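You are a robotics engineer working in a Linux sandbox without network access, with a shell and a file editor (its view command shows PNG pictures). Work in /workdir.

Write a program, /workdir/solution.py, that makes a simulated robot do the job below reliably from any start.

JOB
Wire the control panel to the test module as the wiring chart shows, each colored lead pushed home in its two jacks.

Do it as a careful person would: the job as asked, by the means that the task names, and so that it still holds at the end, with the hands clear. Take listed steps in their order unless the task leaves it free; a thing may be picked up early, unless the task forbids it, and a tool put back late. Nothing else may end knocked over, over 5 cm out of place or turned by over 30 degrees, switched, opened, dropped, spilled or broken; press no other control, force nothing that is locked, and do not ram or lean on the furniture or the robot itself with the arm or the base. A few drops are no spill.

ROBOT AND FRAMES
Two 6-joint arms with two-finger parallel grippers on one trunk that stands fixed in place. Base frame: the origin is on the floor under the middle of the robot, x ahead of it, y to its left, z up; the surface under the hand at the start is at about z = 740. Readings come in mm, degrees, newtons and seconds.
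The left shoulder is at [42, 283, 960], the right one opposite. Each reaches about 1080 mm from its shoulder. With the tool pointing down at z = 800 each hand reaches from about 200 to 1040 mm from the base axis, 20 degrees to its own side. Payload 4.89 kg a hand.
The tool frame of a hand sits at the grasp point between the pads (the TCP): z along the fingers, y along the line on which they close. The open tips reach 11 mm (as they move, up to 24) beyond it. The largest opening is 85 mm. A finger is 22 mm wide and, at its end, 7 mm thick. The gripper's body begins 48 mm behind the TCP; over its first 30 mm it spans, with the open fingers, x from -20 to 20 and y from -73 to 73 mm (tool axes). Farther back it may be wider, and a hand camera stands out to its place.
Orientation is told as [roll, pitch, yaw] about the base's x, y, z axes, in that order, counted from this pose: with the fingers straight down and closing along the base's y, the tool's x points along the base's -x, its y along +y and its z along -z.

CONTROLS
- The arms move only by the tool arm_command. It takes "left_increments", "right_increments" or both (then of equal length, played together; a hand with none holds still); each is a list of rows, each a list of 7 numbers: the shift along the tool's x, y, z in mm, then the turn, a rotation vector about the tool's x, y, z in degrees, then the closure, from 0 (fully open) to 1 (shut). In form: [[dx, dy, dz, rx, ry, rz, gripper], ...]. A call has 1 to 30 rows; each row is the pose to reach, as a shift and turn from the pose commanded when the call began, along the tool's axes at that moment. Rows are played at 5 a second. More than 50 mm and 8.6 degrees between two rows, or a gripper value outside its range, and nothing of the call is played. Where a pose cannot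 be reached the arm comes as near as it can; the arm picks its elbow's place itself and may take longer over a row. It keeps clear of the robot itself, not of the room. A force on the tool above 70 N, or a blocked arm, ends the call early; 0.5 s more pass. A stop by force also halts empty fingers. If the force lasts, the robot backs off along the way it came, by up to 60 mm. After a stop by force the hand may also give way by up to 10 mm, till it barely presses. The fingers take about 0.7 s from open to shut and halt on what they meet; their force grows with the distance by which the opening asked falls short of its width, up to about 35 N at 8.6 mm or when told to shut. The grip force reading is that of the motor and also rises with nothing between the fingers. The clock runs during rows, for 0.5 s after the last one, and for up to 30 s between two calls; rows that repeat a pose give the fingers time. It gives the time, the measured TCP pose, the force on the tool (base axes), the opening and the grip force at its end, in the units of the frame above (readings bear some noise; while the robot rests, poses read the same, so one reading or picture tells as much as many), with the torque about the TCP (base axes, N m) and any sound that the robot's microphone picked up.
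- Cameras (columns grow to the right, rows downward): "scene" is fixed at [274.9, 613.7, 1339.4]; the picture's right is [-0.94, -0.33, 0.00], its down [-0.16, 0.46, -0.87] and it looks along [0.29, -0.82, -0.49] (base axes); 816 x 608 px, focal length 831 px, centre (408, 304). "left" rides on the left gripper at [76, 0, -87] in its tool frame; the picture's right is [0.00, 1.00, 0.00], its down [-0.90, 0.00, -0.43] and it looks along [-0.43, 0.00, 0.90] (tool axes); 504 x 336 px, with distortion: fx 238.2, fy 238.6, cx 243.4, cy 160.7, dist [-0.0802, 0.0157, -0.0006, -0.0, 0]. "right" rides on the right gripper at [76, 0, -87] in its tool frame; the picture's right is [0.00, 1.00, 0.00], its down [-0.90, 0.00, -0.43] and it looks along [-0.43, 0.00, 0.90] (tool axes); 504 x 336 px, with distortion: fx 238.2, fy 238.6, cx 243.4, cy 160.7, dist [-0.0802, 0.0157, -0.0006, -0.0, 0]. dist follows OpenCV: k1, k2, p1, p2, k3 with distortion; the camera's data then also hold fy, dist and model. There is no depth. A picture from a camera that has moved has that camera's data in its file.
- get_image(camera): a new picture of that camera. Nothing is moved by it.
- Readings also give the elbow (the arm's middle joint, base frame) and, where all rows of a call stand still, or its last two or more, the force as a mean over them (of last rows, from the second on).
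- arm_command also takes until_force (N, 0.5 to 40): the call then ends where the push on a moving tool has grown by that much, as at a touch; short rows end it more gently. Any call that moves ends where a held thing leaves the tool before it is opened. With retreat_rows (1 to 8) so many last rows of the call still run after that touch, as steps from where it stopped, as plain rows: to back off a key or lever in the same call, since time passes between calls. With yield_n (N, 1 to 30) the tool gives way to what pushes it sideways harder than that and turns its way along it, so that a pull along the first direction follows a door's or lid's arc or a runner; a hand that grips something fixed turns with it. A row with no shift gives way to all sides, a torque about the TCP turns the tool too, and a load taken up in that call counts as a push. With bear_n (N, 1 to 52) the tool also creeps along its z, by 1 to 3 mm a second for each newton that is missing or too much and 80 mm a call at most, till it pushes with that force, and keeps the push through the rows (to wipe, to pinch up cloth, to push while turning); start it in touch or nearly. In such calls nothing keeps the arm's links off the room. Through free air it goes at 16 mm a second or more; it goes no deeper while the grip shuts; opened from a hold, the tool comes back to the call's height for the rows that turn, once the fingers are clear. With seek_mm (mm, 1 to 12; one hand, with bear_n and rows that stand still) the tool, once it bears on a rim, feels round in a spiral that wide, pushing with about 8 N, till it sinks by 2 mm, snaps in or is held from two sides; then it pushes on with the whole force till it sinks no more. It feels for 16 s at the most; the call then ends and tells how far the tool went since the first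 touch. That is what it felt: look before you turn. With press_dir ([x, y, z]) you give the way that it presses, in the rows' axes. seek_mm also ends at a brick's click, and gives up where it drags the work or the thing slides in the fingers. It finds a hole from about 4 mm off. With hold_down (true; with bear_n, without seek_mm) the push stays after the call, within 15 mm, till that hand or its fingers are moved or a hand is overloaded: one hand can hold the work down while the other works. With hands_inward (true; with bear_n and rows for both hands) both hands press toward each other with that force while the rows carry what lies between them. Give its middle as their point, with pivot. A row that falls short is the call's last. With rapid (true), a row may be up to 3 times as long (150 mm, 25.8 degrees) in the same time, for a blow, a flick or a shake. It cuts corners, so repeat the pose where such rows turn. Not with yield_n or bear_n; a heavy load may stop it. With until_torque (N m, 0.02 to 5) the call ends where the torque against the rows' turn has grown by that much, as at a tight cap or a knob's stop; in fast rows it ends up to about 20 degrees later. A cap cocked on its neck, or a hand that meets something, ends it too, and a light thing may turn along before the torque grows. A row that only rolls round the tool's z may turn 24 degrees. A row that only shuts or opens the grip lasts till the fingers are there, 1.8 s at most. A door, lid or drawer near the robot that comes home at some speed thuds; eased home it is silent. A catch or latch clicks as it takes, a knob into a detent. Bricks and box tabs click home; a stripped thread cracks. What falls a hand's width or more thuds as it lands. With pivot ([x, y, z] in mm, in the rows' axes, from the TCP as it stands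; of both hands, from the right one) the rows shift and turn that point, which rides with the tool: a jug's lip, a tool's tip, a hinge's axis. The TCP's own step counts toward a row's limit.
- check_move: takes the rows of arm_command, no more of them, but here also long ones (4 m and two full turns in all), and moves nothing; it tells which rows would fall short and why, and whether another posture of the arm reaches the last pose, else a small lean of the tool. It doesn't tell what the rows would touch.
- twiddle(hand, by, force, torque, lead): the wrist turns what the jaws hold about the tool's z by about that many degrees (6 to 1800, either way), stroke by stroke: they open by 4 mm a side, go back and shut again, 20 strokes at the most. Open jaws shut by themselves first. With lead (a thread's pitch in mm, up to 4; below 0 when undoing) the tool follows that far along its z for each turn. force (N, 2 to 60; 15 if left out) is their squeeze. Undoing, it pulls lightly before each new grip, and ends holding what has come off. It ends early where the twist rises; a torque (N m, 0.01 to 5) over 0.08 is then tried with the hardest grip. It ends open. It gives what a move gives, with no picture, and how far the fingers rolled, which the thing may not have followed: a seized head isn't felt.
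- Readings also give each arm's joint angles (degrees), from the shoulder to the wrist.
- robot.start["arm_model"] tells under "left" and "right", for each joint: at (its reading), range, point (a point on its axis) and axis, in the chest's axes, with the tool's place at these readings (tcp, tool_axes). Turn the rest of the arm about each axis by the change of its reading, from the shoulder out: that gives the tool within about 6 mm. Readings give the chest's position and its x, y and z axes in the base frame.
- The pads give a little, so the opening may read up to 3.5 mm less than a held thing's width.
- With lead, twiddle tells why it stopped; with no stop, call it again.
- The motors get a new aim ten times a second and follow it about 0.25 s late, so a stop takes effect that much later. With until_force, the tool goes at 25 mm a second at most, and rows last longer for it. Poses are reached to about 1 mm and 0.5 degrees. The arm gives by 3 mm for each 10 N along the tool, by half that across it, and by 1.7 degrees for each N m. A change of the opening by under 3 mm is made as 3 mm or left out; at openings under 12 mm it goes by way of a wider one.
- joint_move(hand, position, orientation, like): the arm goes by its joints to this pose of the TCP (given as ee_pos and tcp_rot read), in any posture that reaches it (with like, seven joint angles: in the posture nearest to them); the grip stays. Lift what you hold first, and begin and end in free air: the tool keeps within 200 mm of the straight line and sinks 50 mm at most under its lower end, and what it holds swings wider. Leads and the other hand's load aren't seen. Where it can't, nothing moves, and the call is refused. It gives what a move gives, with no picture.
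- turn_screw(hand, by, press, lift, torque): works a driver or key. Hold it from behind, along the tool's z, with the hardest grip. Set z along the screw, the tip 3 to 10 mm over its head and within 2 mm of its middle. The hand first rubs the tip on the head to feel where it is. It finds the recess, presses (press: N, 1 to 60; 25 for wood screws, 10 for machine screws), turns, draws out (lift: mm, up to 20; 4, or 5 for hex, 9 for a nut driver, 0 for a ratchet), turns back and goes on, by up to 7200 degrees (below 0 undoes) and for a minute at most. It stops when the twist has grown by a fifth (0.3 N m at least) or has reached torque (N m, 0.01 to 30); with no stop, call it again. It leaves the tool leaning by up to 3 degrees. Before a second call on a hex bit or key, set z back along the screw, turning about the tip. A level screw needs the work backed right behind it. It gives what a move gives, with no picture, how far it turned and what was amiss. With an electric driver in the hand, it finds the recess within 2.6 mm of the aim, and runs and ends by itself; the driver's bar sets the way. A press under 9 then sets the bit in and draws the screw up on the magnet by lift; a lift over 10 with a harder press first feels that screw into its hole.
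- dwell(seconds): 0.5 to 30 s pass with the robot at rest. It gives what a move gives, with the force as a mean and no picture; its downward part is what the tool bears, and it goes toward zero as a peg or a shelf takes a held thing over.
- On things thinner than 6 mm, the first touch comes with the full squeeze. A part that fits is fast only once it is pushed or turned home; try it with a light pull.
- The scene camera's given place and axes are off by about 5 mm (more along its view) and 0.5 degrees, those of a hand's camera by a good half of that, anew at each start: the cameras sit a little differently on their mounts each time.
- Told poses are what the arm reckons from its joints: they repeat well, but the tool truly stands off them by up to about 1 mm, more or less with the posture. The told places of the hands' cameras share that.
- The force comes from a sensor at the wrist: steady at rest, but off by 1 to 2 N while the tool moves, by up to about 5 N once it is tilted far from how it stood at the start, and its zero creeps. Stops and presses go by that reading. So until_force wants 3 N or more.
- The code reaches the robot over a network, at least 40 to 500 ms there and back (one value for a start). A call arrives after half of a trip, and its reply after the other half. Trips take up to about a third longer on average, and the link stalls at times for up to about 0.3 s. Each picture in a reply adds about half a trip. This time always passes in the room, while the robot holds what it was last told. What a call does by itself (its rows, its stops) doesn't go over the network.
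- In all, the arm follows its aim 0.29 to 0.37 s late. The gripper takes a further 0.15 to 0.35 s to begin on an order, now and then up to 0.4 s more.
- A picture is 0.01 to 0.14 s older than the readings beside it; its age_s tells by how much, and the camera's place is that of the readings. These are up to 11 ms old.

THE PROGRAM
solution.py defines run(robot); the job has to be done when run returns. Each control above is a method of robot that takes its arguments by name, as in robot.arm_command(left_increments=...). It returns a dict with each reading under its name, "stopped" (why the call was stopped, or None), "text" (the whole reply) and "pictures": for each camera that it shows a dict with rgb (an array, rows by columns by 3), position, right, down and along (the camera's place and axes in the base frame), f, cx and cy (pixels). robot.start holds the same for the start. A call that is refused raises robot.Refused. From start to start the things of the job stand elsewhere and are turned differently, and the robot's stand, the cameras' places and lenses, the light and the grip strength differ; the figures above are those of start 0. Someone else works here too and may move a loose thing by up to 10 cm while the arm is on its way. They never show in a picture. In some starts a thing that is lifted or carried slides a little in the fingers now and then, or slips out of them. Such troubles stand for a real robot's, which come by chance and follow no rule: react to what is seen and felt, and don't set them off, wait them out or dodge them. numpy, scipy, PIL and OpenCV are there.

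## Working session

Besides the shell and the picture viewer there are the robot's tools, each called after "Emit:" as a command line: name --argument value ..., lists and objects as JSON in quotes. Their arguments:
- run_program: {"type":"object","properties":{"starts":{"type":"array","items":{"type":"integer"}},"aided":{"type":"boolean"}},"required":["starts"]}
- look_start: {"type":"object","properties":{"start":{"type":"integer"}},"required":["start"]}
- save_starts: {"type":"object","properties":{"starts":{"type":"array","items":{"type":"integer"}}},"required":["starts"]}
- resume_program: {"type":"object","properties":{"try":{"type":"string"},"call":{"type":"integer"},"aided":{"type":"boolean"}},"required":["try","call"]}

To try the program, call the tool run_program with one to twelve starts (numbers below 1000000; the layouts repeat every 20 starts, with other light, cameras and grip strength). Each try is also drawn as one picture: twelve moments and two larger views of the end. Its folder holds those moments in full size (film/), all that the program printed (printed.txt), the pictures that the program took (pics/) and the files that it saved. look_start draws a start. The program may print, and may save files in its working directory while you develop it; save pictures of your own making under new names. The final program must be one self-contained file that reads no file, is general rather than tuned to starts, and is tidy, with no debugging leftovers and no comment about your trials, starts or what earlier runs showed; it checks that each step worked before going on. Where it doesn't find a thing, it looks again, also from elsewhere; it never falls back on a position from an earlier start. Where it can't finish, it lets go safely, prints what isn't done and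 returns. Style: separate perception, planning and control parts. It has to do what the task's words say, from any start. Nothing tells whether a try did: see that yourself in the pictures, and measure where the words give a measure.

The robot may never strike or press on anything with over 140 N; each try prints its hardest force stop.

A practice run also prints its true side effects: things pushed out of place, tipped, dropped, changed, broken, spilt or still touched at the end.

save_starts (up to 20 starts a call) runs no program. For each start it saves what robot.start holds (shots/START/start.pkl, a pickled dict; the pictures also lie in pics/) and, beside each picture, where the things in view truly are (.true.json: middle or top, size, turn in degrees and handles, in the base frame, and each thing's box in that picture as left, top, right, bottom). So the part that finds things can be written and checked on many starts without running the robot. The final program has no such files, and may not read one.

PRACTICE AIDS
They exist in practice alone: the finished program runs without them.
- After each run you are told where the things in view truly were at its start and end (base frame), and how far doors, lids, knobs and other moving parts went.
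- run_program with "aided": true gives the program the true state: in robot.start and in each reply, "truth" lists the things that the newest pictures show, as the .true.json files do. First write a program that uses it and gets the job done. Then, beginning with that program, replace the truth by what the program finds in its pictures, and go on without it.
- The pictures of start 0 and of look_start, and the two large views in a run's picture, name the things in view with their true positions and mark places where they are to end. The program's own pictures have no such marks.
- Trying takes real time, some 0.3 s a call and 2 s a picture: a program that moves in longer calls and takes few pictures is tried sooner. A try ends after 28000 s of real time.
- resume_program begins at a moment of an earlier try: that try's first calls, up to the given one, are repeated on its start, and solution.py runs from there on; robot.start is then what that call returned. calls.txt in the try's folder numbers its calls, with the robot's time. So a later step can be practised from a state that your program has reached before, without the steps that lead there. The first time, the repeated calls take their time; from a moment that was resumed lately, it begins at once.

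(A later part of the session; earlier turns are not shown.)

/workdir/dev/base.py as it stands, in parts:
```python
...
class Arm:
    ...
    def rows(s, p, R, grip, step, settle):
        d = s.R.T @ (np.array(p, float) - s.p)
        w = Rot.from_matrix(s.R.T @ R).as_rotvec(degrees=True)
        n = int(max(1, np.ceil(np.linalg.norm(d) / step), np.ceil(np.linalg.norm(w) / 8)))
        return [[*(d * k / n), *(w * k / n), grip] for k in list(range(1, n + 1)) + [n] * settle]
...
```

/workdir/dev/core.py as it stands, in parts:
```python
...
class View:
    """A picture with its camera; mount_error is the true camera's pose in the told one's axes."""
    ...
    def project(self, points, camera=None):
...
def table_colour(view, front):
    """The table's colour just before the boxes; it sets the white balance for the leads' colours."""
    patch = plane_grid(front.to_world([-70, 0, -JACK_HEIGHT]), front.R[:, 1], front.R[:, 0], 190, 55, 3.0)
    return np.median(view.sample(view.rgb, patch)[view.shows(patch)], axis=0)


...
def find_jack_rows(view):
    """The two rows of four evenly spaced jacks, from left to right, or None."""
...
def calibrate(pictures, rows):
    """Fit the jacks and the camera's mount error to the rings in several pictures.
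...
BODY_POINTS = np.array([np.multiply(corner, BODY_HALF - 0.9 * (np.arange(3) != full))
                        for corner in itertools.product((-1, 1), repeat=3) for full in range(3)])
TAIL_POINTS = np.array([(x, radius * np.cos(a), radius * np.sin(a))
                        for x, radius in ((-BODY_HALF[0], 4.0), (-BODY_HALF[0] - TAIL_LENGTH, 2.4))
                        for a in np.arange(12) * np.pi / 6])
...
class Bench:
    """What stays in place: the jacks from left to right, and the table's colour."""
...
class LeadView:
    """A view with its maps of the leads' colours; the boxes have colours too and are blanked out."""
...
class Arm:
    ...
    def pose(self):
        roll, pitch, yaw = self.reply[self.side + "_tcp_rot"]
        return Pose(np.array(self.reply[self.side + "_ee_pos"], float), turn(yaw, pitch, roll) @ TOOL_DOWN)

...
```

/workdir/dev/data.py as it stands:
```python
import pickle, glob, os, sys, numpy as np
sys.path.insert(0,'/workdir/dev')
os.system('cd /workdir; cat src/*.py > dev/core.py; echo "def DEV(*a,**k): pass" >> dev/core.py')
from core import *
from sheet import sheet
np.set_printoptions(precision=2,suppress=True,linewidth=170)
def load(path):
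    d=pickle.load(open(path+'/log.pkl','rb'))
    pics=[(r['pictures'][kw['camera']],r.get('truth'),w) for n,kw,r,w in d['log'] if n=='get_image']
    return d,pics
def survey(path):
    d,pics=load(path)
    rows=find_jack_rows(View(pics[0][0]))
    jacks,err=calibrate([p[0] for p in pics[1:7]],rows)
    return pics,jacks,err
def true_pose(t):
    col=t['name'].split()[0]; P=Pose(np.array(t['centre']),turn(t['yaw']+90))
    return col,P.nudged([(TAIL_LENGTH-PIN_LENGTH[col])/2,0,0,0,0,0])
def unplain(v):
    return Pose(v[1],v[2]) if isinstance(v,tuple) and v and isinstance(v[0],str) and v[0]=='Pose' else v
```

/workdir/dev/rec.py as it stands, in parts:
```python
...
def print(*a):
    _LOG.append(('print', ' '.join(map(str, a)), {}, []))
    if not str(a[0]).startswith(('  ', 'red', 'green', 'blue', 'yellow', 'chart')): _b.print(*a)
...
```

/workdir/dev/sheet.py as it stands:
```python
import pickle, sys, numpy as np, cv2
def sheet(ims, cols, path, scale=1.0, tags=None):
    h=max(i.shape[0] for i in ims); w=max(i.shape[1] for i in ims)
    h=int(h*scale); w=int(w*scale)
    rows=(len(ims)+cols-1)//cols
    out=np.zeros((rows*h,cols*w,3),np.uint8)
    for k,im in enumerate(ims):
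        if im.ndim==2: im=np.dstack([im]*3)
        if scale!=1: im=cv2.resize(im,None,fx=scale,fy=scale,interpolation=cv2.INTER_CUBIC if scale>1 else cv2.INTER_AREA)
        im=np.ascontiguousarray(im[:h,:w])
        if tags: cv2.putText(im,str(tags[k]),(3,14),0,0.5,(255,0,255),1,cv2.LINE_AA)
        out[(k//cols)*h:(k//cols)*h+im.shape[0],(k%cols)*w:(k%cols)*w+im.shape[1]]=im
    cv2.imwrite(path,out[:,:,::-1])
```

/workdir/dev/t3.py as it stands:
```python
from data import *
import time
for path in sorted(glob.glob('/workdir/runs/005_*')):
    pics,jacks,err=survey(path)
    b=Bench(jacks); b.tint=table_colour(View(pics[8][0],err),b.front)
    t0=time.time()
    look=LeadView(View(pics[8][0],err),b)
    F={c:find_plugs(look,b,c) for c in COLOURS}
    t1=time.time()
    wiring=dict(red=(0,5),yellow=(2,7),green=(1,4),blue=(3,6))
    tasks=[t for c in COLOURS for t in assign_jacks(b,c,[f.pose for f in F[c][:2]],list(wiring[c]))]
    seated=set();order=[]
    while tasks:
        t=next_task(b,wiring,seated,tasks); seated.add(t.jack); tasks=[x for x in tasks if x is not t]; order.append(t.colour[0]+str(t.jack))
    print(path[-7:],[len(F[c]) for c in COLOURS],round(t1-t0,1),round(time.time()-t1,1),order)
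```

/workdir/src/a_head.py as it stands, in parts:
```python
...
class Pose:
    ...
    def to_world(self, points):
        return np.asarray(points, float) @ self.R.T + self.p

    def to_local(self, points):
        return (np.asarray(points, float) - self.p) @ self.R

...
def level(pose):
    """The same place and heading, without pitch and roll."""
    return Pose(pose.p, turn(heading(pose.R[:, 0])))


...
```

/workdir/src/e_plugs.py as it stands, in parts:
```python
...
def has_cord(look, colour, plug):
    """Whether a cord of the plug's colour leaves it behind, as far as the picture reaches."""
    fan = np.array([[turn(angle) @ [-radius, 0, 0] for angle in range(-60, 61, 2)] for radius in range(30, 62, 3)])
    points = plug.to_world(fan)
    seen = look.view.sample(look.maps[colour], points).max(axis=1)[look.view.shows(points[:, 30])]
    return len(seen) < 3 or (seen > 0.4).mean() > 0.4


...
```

```bash
cd /workdir && sed -i 's/return len(seen) < 3 or (seen > 0.4).mean() > 0.4/return len(seen) > 3 and (seen > 0.4).mean() > 0.4/' src/e_plugs.py && cd dev && python t3.py | cut -c1-40 && cd .. && cat src/*.py dev/rec.py > solution.py && cat > dev/show.py <<'EOF'
import pickle,sys,glob
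for path in sorted(glob.glob('/workdir/runs/'+sys.argv[1]+'*')):
    d=pickle.load(open(path+'/log.pkl','rb')); print('==',path); n=0
    for l in d['log']:
        if l[0]=='get_image': n+=1
        if l[0]=='print' and (len(sys.argv)<3 or any(k in l[1] for k in sys.argv[2:])): print(n,l[1].replace('np.float64','')[:170])
EOF
```

```text
_start0 [2, 2, 2, 2] 4.4 0.2 ['g4', 'g1'
start10 [2, 2, 2, 2] 4.6 0.2 ['r0', 'y7'
start11 [2, 2, 2, 2] 3.8 0.2 ['y2', 'b6'
start13 [2, 2, 2, 2] 3.8 0.2 ['r0', 'b6'
start16 [2, 2, 2, 2] 4.0 0.2 ['g1', 'r0'
start17 [2, 2, 2, 2] 3.9 0.2 ['g1', 'y7'
start18 [2, 2, 2, 2] 4.0 0.2 ['b6', 'y7'
start19 [2, 2, 2, 2] 3.9 0.2 ['y2', 'g4'
_start2 [2, 2, 2, 2] 4.0 0.2 ['g1', 'r0'
_start3 [2, 2, 2, 2] 4.6 0.2 ['r0', 'b6'
_start6 [2, 2, 2, 2] 4.5 0.2 ['b6', 'y7'
_start9 [2, 2, 2, 2] 4.2 0.2 ['y7', 'r5'
```

Emit:
run_program --starts '[1,0]' --aided true

```text
start 1: the program ran to its end; ended at 693 s after 306 calls; force stops 0; side effects: none; picture: runs/006_start1/film.png
truly, at the start (base frame, mm): green lead middle [448.0, 160.0, 743.0]; green plug middle [560.0, 193.0, 746.0], turned -87.0 degrees; green plug middle [563.0, 136.0, 746.0], turned -89.0 degrees; red lead middle [417.0, 80.0, 743.0]; red plug middle [533.0, 91.0, 746.0], turned -97.0 degrees; red plug middle [520.0, 36.0, 746.0], turned -104.0 degrees; yellow lead middle [442.0, -61.0, 743.0]; yellow plug middle [551.0, -23.0, 746.0], turned -85.0 degrees; yellow plug middle [556.0, -81.0, 746.0], turned -85.0 degrees; blue lead middle [454.0, -224.0, 743.0]; blue plug middle [557.0, -168.0, 746.0], turned -76.0 degrees; blue plug middle [571.0, -224.0, 746.0], turned -76.0 degrees; stone abutment middle [650.0, 385.0, 770.0], turned -90.0 degrees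; track signal middle [585.0, 420.0, 781.0], turned 180.0 degrees; short stone pier middle [740.0, 375.0, 774.0], turned -90.0 degrees; girder span middle [647.0, 480.0, 750.0], turned -90.0 degrees
truly, at the end (base frame, mm): green lead middle [497.0, 150.0, 752.0]; green plug middle [634.0, 137.0, 780.0], turned -90.0 degrees; green plug middle [566.0, 133.0, 746.0], turned -69.0 degrees; red lead middle [499.0, -52.0, 751.0]; red plug middle [541.0, 86.0, 746.0], turned -34.0 degrees; red plug middle [631.0, -99.0, 780.0], turned -90.0 degrees; yellow lead middle [552.0, -53.0, 761.0]; yellow plug middle [631.0, 89.0, 780.0], turned -90.0 degrees; yellow plug middle [631.0, -195.0, 780.0], turned -91.0 degrees; blue lead middle [540.0, -198.0, 749.0]; blue plug middle [622.0, -180.0, 746.0], turned -115.0 degrees; blue plug middle [633.0, -147.0, 780.0], turned -90.0 degrees; track signal middle [585.0, 420.0, 781.0], turned 180.0 degrees; bridge track middle [585.0, 555.0, 745.0], turned -90.0 degrees; wiring chart middle [873.0, 11.0, 885.0], turned -90.0 degrees; girder span middle [647.0, 480.0, 750.0], turned -90.0 degrees
Setback: the fingers don't hold the plug alone (width 3.1)
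Setback: the fingers came down on something
Setback: the fingers came down on something
Setback: the fingers came down on something
Setback: the fingers came down on something
Setback: the fingers came down on something
Setback: the fingers came down on something
Setback: the fingers came down on something
Setback: the fingers came down on something
Setback: the fingers came down on something
Setback: the fingers came down on something
Setback: the fingers came down on something
Setback: the fingers came down on something
Setback: the fingers came down on something
Setback: the fingers came down on something
seated 5
cpu 93.1

start 0: the program ran to its end; ended at 430 s after 224 calls; force stops 0; side effects: none; picture: runs/006_start0/film.png
truly, at the start (base frame, mm): green lead middle [475.0, 45.0, 743.0]; green plug middle [589.0, 73.0, 746.0], turned -91.0 degrees; green plug middle [588.0, 15.0, 746.0], turned -91.0 degrees; red lead middle [422.0, -39.0, 744.0]; red plug middle [535.0, -14.0, 746.0], turned -93.0 degrees; red plug middle [532.0, -73.0, 747.0], turned -92.0 degrees; yellow lead middle [471.0, -102.0, 743.0]; yellow plug middle [581.0, -136.0, 746.0], turned -122.0 degrees; yellow plug middle [550.0, -186.0, 746.0], turned -122.0 degrees; blue lead middle [467.0, -275.0, 743.0]; blue plug middle [585.0, -275.0, 746.0], turned -104.0 degrees; blue plug middle [570.0, -331.0, 746.0], turned -104.0 degrees; stone abutment middle [650.0, 285.0, 770.0], turned -90.0 degrees; short stone pier middle [740.0, 275.0, 774.0], turned -90.0 degrees; track signal middle [585.0, 320.0, 781.0], turned 180.0 degrees; girder span middle [647.0, 380.0, 750.0], turned -90.0 degrees
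truly, at the end (base frame, mm): green lead middle [554.0, -27.0, 765.0]; green plug middle [633.0, 37.0, 780.0], turned -90.0 degrees; green plug middle [633.0, -151.0, 780.0], turned -90.0 degrees; red lead middle [553.0, -57.0, 761.0]; red plug middle [631.0, 85.0, 780.0], turned -90.0 degrees; red plug middle [631.0, -199.0, 780.0], turned -90.0 degrees; yellow lead middle [552.0, -153.0, 763.0]; yellow plug middle [631.0, -11.0, 780.0], turned -90.0 degrees; yellow plug middle [631.0, -295.0, 780.0], turned -90.0 degrees; blue lead middle [530.0, -153.0, 760.0]; blue plug middle [633.0, -59.0, 780.0], turned -90.0 degrees; blue plug middle [633.0, -247.0, 780.0], turned -90.0 degrees; bridge track middle [585.0, 455.0, 745.0], turned -90.0 degrees; wiring chart middle [867.0, -89.0, 885.0], turned -87.0 degrees; girder span middle [647.0, 500.0, 750.0], turned -90.0 degrees; track signal middle [585.0, 320.0, 781.0], turned 180.0 degrees
Setback: carrying was stopped: stopped in row 12 (right hand): the force on the tool changed by as much as was asked; the commanded pose now lies on the row's line, as far along as the tool got
seated 8
cpu 41.3
```

```bash
cd /workdir && python dev/show.py 006 | cut -c1-150 | awk 'NR<52 || /start1/{f=1} {print}' | head -100
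```

```text
== /workdir/runs/006_start0
9 chart 0.87 0.35
10 green 4 [588.  15. 747.] 1 8 32.3
13   grasp Grasp(landing=-3, place=-3, opening=27.0, tips=(742.0210225743245)) 0.0 304
16   held [-0.3  0.8 -0. ] [  0.2 -12.    0.3] [0.95 0.05 1.  ] 12.8
16   push 11.7 [-0.9 -0.6 -0.3] [-0.7  0.2 -0.2] True [-1.5, 0.0, 2.1] t hand): it sank and bears again, or is held fro
16   pull True 0.9 1.0 [-0.1, 0.1, 1.4]
17 green 1 [591.  68. 747.] 36 7 80.9
20   grasp Grasp(landing=-3, place=-3, opening=27.0, tips=(742.0210225743245)) 0.0 119
23   held [-0.1  1.  -0. ] [  0.3 -13.7   0.9] [0.94 0.06 1.  ] 13.2
23   push 12.2 [-0.6 -0.4  0.1] [-0.1  0.6  0.1] True [-2.2, -0.5, 0.5] t hand): it sank and bears again, or is held fro
23   pull True 0.6 0.6 [-0.4, 0.4, -0.1]
24 red 0 [537. -14. 747.] -2 6 123.4
27   grasp Grasp(landing=9, place=-3, opening=27.0, tips=(742.0210225743245)) 7.3 288
30   held [0.6 0.8 0. ] [  0.5 -13.9   0.7] [0.95 0.05 1.  ] 12.8
30   push 8.8 [-0.8 -0.7 -0.2] [0.8 1.1 0.4] True [-0.7, -0.4, 0.1] t hand): it sank and bears again, or is held fro
30   pull True 0.8 0.8 [0.0, 0.2, 0.8]
31 yellow 2 [ 583. -136.  747.] -31 5 175.8
34   grasp Grasp(landing=-7, place=-3, opening=27.0, tips=(742.0210225743245)) 7.4 717
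36 Setback: carrying was stopped: stopped in row 12 (right hand): the force on the tool changed by as much as was asked; the commanded pose now lies o
37 yellow 2 [566. -17. 747.] 0 5 212.6
40   grasp Grasp(landing=-3, place=-3, opening=21.0, tips=(742.0210225743245)) 5.0 417
43   held [-0.2  0.9 -0. ] [  0.2 -10.9   0. ] [0.94 0.05 1.  ] 12.8
43   push 9.1 [-0.2 -0.3  0.1] [0.1 0.7 0.2] True [-0.1, 0.4, 0.6] t hand): it sank and bears again, or is held fro
43   pull True 0.2 0.2 [0.3, 0.3, 1.1]
44 red 5 [536. -71. 747.] -28 4 254.1
47   grasp Grasp(landing=-3, place=-3, opening=27.0, tips=(742.0210225743245)) 0.0 249
50   held [ 0.2  0.7 -0. ] [  0.3 -13.6   0.1] [0.94 0.05 1.  ] 12.8
50   push 9.3 [-1.4 -0.3  0.2] [-0.   0.4  0. ] True [-0.7, 0.3, 0.0] t hand): it sank and bears again, or is held fro
50   pull True 1.4 1.4 [-0.1, 0.8, 0.9]
51 blue 3 [ 584. -274.  747.] -15 3 299.5
54   grasp Grasp(landing=-3, place=-3, opening=27.0, tips=(742.0210225743245)) 0.0 120
57   held [-0.6  0.8 -0. ] [  0.2 -13.2  -0.5] [0.93 0.08 1.  ] 12.8
57   push 10.7 [-0.8 -0.2 -0.1] [-0.4 -0.   0.1] True [-0.5, 0.1, 0.8] t hand): it sank and bears again, or is held fro
57   pull True 0.8 0.8 [0.4, 0.3, 0.8]
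58 blue 6 [ 572. -324.  747.] -55 2 346.3
61   grasp Grasp(landing=-3, place=-3, opening=27.0, tips=(742.0210225743245)) 0.0 123
64   held [-0.1  0.3 -0. ] [  0.3 -12.9  -0.8] [0.94 0.07 1.  ] 12.8
64   push 12.3 [-1.4 -0.5  0.1] [0.2 0.3 0.1] True [-0.6, -0.4, 0.9] t hand): it sank and bears again, or is held fro
64   pull True 1.4 1.4 [0.7, -0.1, 1.2]
65 yellow 7 [ 553. -184.  747.] -44 1 387.1
68   grasp Grasp(landing=-3, place=-3, opening=21.0, tips=(742.0210225743245)) 1.0 448
71   held [-0.3  0.8 -0. ] [  0.2 -14.2  -0.1] [0.94 0.06 1.  ] 12.8
71   push 9.1 [-1.  -0.4  0.1] [0.3 0.5 0.3] True [-0.3, -0.5, 0.9] t hand): it sank and bears again, or is held fro
71   pull True 1.0 1.0 [0.7, -0.3, 1.0]
72 seated 8
== /workdir/runs/006_start1
9 chart 0.9 0.32
10 blue 6 [ 568. -225.  747.] 12 8 40.5
13   grasp Grasp(landing=-3, place=-3, opening=27.0, tips=(741.5917374700475)) 0.0 116
16   held [ 0.5 -0.2 -0. ] [  0.3 -15.8  -0.4] [0.94 0.07 1.  ] 12.9
16   push 13.0 [-0.9  0.2 -0.1] [0.2 0.7 0. ] True [0.6, -0.8, -1.7] t hand): it sank and bears again, or is held fro
16   pull True 0.9 0.9 [0.4, -0.2, -0.6]
17 yellow 7 [555. -81. 746.] 3 7 95.7
20   grasp Grasp(landing=-3, place=-3, opening=27.0, tips=(741.5917374700475)) 0.0 233
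23   held [ 0.1 -0.1 -0. ] [  0.5 -13.7  -0.1] [0.94 0.06 1.  ] 12.9
23   push 8.0 [-0.4  0.5  0.6] [ 0.   1.3 -1. ] True [-1.7, -0.1, -0.9] t hand): it sank and bears again, or is held fro
23   pull True 0.4 0.4 [-0.3, -0.5, -0.2]
24 red 5 [520.  37. 747.] -14 6 155.0
27   grasp Grasp(landing=-3, place=-3, opening=27.0, tips=(741.5917374700475)) 0.0 119
30   held [ 1.1  0.2 -0. ] [  0.4 -12.7  -0. ] [0.94 0.05 1.  ] 12.9
30   push 8.5 [-0.4  0.3 -0.1] [0. 0. 0.] True [-2.1, 0.0, 0.3] t hand): it sank and bears again, or is held fro
30   pull True 0.4 0.4 [-0.2, 0.0, -0.4]
31 green 1 [557. 193. 747.] 4 5 212.3
34   grasp Grasp(landing=-3, place=-3, opening=27.0, tips=(741.5917374700475)) 0.0 116
37   held [ 0.9  0.1 -0. ] [  0.4 -14.1  -0.1] [0.94 0.06 1.  ] 12.9
37   push 11.2 [-0.9  0.2 -0. ] [-0.1  0.2 -0.2] True [-1.4, -0.5, -0.4] t hand): it sank and bears again, or is held fro
37   pull True 0.9 1.0 [-0.8, -0.2, 0.0]
38 blue 3 [ 579. -162.  746.] -45 4 266.3
41   grasp Grasp(landing=-51, place=-3, opening=21.0, tips=(745.0917374700475)) 14.9 653
43 Setback: the fingers don't hold the plug alone (width 3.1)
44 yellow 2 [552. -25. 747.] 35 4 304.5
47   grasp Grasp(landing=-3, place=-3, opening=27.0, tips=(741.5917374700475)) 0.0 123
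50   held [ 1.2 -0.1 -0. ] [  0.1 -15.1   0.1] [0.94 0.06 1.  ] 12.9
50   push 8.7 [-0.9  0.2  0.2] [-0.   0.7  0. ] True [-1.3, 0.4, -0.4] t hand): it sank and bears again, or is held fro
50   pull True 0.9 0.9 [-0.1, 0.5, -0.3]
51 green 4 [563. 132. 746.] 21 3 360.3
54   grasp Grasp(landing=-27, place=-3, opening=27.0, tips=(741.5917374700475)) 11.4 523
54   descent stopped [0.61853727 0.47844027 5.50826253]
54 Setback: the fingers came down on something
55 green 4 [563. 132. 746.] 21 3 383.9
58   grasp Grasp(landing=-27, place=-3, opening=21.0, tips=(741.5917374700475)) 12.0 523
58   descent stopped [0.71453745 0.04031021 5.50826253]
58 Setback: the fingers came down on something
59 green 4 [564. 132. 746.] 22 3 407.4
62   grasp Grasp(landing=-27, place=-3, opening=27.0, tips=(741.5917374700475)) 11.2 531
62   descent stopped [0.20108616 0.54637001 5.60826253]
62 Setback: the fingers came down on something
63 green 4 [563. 132. 746.] 21 3 430.9
66   grasp Grasp(landing=-27, place=-3, opening=27.0, tips=(741.5917374700475)) 11.4 531
66   descent stopped [-0.34333106  0.14874504  9.10826253]
66 Setback: the fingers came down on something
67 green 4 [563. 132. 746.] 22 3 454.2
70   grasp Grasp(landing=-27, place=-3, opening=21.0, tips=(741.5917374700475)) 11.9 529
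70   descent stopped [0.27116805 0.55665588 5.60826253]
70 Setback: the fingers came down on something
71 green 4 [563. 132. 746.] 22 3 477.9
74   grasp Grasp(landing=-27, place=-3, opening=21.0, tips=(741.5917374700475)) 11.7 519
74   descent stopped [-0.27097291  0.31831483  5.70826253]
74 Setback: the fingers came down on something
```

```bash
cd /workdir/dev && cat > vt.py <<'EOF'
"""usage: vt.py run picture_numbers(after 3 views)... : shows the take events"""
from data import *
def cordplot(ev,size=336):
    plug=level(unplain(ev['plug'])); c=ev['cords']; g=ev['grasp']
    im=np.full((size,230,3),255,np.uint8); s=2.0
    def px(x,y): return (int(115+y*s),int(185+x*s))
    L=plug.to_local(c)
    for (x,y,z),zz in sorted(zip(L.tolist(),c[:,2]),key=lambda t:t[1]):
        col=cv2.applyColorMap(np.uint8([[np.clip((zz-740)*10,0,255)]]),cv2.COLORMAP_JET)[0,0][::-1]
        cv2.circle(im,px(x,y),2,tuple(int(v) for v in col),-1)
    cv2.rectangle(im,px(-13,-6.5),px(13,6.5),(0,0,0),1); cv2.line(im,px(-24,0),px(26,0),(0,0,0),1)
    if g:
        for at,col in ((g['landing'],(255,0,255)),(g['place'],(0,0,0))):
            for sg in (-1,1): cv2.rectangle(im,px(at-11,sg*g['opening']/2),px(at+11,sg*(g['opening']/2+8)),col,1)
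    return im
if __name__=='__main__':
    path=glob.glob('/workdir/runs/'+sys.argv[1])[0]; want=[int(a) for a in sys.argv[2:]]
    d,pics=load(path); n=0; rows=[]
    for l in d['log']:
        if l[0]=='get_image': n+=1
        if l[0]=='DEV' and l[1]=='take' and n in want:
            ims=[pics[k][0]['rgb'][:,60:-60] for k in (n-3,n-1,n,min(n+1,len(pics)-1))]
            rows.append(np.hstack(ims[:2]+[cordplot(l[2])]+ims[2:]))
    cv2.imwrite('z.png',np.vstack(rows)[:,:,::-1])
EOF
python vt.py 006_start1 41 54
```

```text
(no output)
```

View /workdir/dev/z.png

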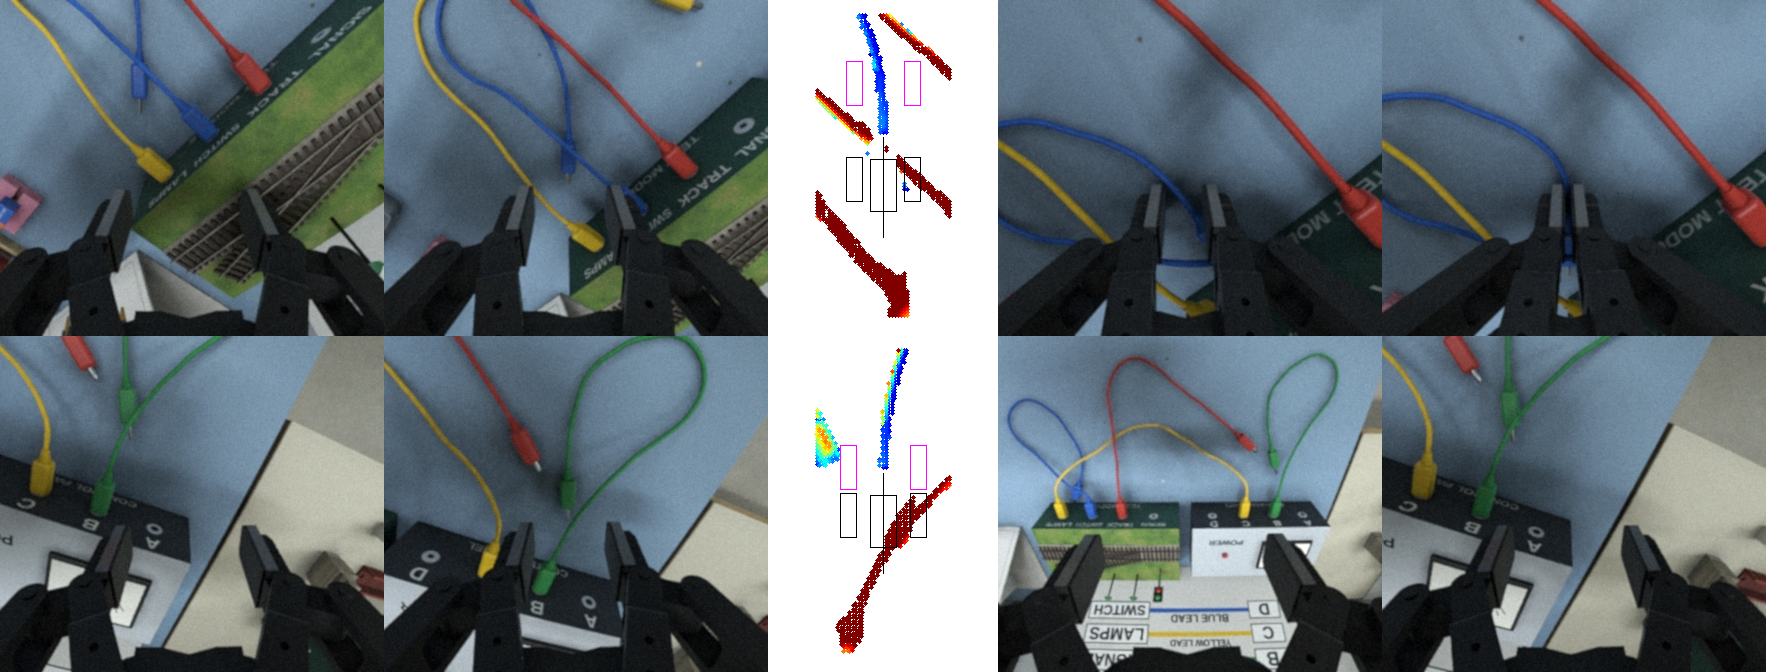

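```bash
cd /workdir/dev && cat > vp.py <<'EOF'
"""usage: vp.py run cols n n n ... (1-based picture numbers)"""
from data import *
path=glob.glob('/workdir/runs/'+sys.argv[1])[0]; d,pics=load(path)
ks=[int(a) for a in sys.argv[3:]]
sheet([pics[k-1][0]['rgb'] for k in ks],int(sys.argv[2]),'z.png',1.0,ks)
EOF
cat > calls.py <<'EOF'
"""usage: calls.py run firstpic lastpic"""
import pickle,sys,glob
path=glob.glob('/workdir/runs/'+sys.argv[1])[0]; d=pickle.load(open(path+'/log.pkl','rb')); n=0;c=0
for l in d['log']:
    if l[0]=='get_image': n+=1
    if l[0] in('get_image','arm_command'): c+=1
    if int(sys.argv[2])<=n<=int(sys.argv[3]):
        if l[0]=='arm_command':
            r=l[2]; print(c,r['time_s'],[w for w in l[3] if w not in('play','move','<genexpr>')][:2],r['right_ee_pos'],r['right_tcp_rot'],r['right_contact_force'],r['right_grip_width'],(r['stopped'] or '')[:12],(r['stopped'] or '')[29:75],r.get('heard',''))
        elif l[0]=='get_image': print(c,'pic',n)
        elif l[0]=='print': print('   >',l[1][:120])
EOF
python vp.py 006_start0 3 31 35 36 37 44 72; python calls.py 006_start0 34 36
```

```text
97 pic 34
   >   grasp Grasp(landing=-7, place=-3, opening=27.0, tips=np.float64(742.0210225743245)) 7.4 717
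98 187.6 ['take', 'wire'] [576.2, -133.0, 841.9] [0.0, -0.3, -31.9] [0.5, -0.1, 0.7] 27.2   
99 191.5 ['take', 'wire'] [576.3, -131.9, 766.1] [0.3, 0.1, -32.4] [0.8, -0.2, 0.8] 27.2   
100 193.2 ['take', 'wire'] [579.7, -134.3, 765.9] [-0.1, 0.4, -32.4] [0.4, -0.2, 0.8] 27.2   
101 pic 35
102 195.1 ['grip', 'take'] [579.7, -134.3, 765.9] [-0.4, 0.0, -32.4] [0.4, -0.5, 0.4] 13.2   
103 pic 36
104 203.7 ['carry', 'wire'] [575.5, -17.4, 827.5] [0.1, 0.1, -1.4] [0.7, -2.9, -0.5] 12.8 stopped in r ): the force on the tool changed by as much as 
   > Setback: carrying was stopped: stopped in row 12 (right hand): the force on the tool changed by as much as was asked; th
105 207.5 ['let_go', 'wire'] [561.6, -17.2, 768.1] [0.1, 0.1, -1.4] [1.4, -1.1, 1.6] 12.8   
106 209.4 ['grip', 'let_go'] [561.6, -17.2, 768.1] [0.1, 0.1, -1.4] [1.2, 0.3, 1.4] 26.8   
107 210.7 ['let_go', 'wire'] [561.1, -16.7, 855.0] [0.1, 0.1, -1.4] [0.0, -0.6, 0.4] 26.8   
108 212.6 ['travel', 'look_from'] [505.9, -105.0, 995.4] [-0.1, -8.0, 0.1] [0.5, -1.0, 0.8] 85.2   
```

View /workdir/dev/z.png

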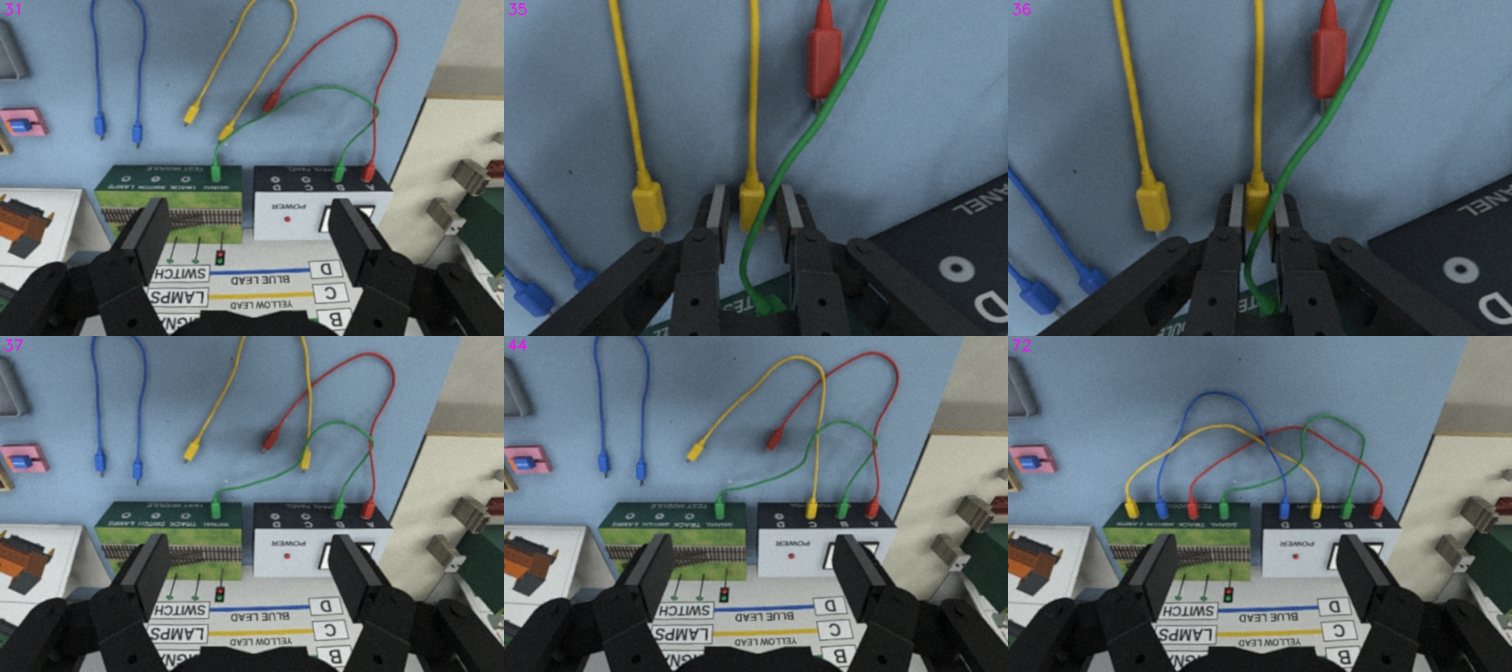

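```bash
cd /workdir/dev && cat > vh.py <<'EOF'
from data import *
def setup(path):
    d,pics=load(path)
    rows=find_jack_rows(View(pics[0][0]))
    jacks,err=calibrate([p[0] for p in pics[1:7]],rows)
    b=Bench(jacks); b.tint=table_colour(View(pics[7][0],err),b.front)
    return d,pics,b,err
def events(d,tag):
    n=0
    for l in d['log']:
        if l[0]=='get_image': n+=1
        if l[0]=='DEV' and l[1]==tag: yield n,{k:unplain(v) for k,v in l[2].items()}
def zoom(view,pose,maps=None,half=45,s=4):
    c=view.project(pose.to_world([-4,0,0])).astype(int); x0,y0=max(c[0]-half,0),max(c[1]-half,0)
    im=(np.clip(view.rgb/255,0,1)**0.6*255).astype(np.uint8) if maps is None else np.dstack([(maps*255).astype(np.uint8)]*3)
    im=cv2.resize(im[y0:y0+2*half,x0:x0+2*half],None,fx=s,fy=s,interpolation=cv2.INTER_CUBIC)
    for pts in (BODY_POINTS,TAIL_POINTS):
        q=(view.project(pose.to_world(pts))-[x0,y0]+0.5)*s-0.5
        cv2.polylines(im,[cv2.convexHull(q.astype(np.int32))],True,(255,0,255),1)
    return im
if __name__=='__main__':
    d,pics,b,err=setup('/workdir/runs/006_start1')
    ims=[];ims2=[];ims3=[]
    for n,e in list(events(d,'held'))[:5]:
        look=LeadView(View(pics[n-1][0],err),b); P=e['tool']*e['held']
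        ims.append(zoom(look.view,P)); ims2.append(zoom(look.view,P,look.maps[e['task']['colour']]))
    for n,e in list(events(d,'take'))[:5]:
        look=LeadView(View(pics[n-3][0],err),b); P=level(e['plug'])
        ims3.append(zoom(look.view,P,half=30,s=6))
    sheet(ims+ims2+ims3,5,'z.png')
EOF
python vh.py
```

```text
(no output)
```

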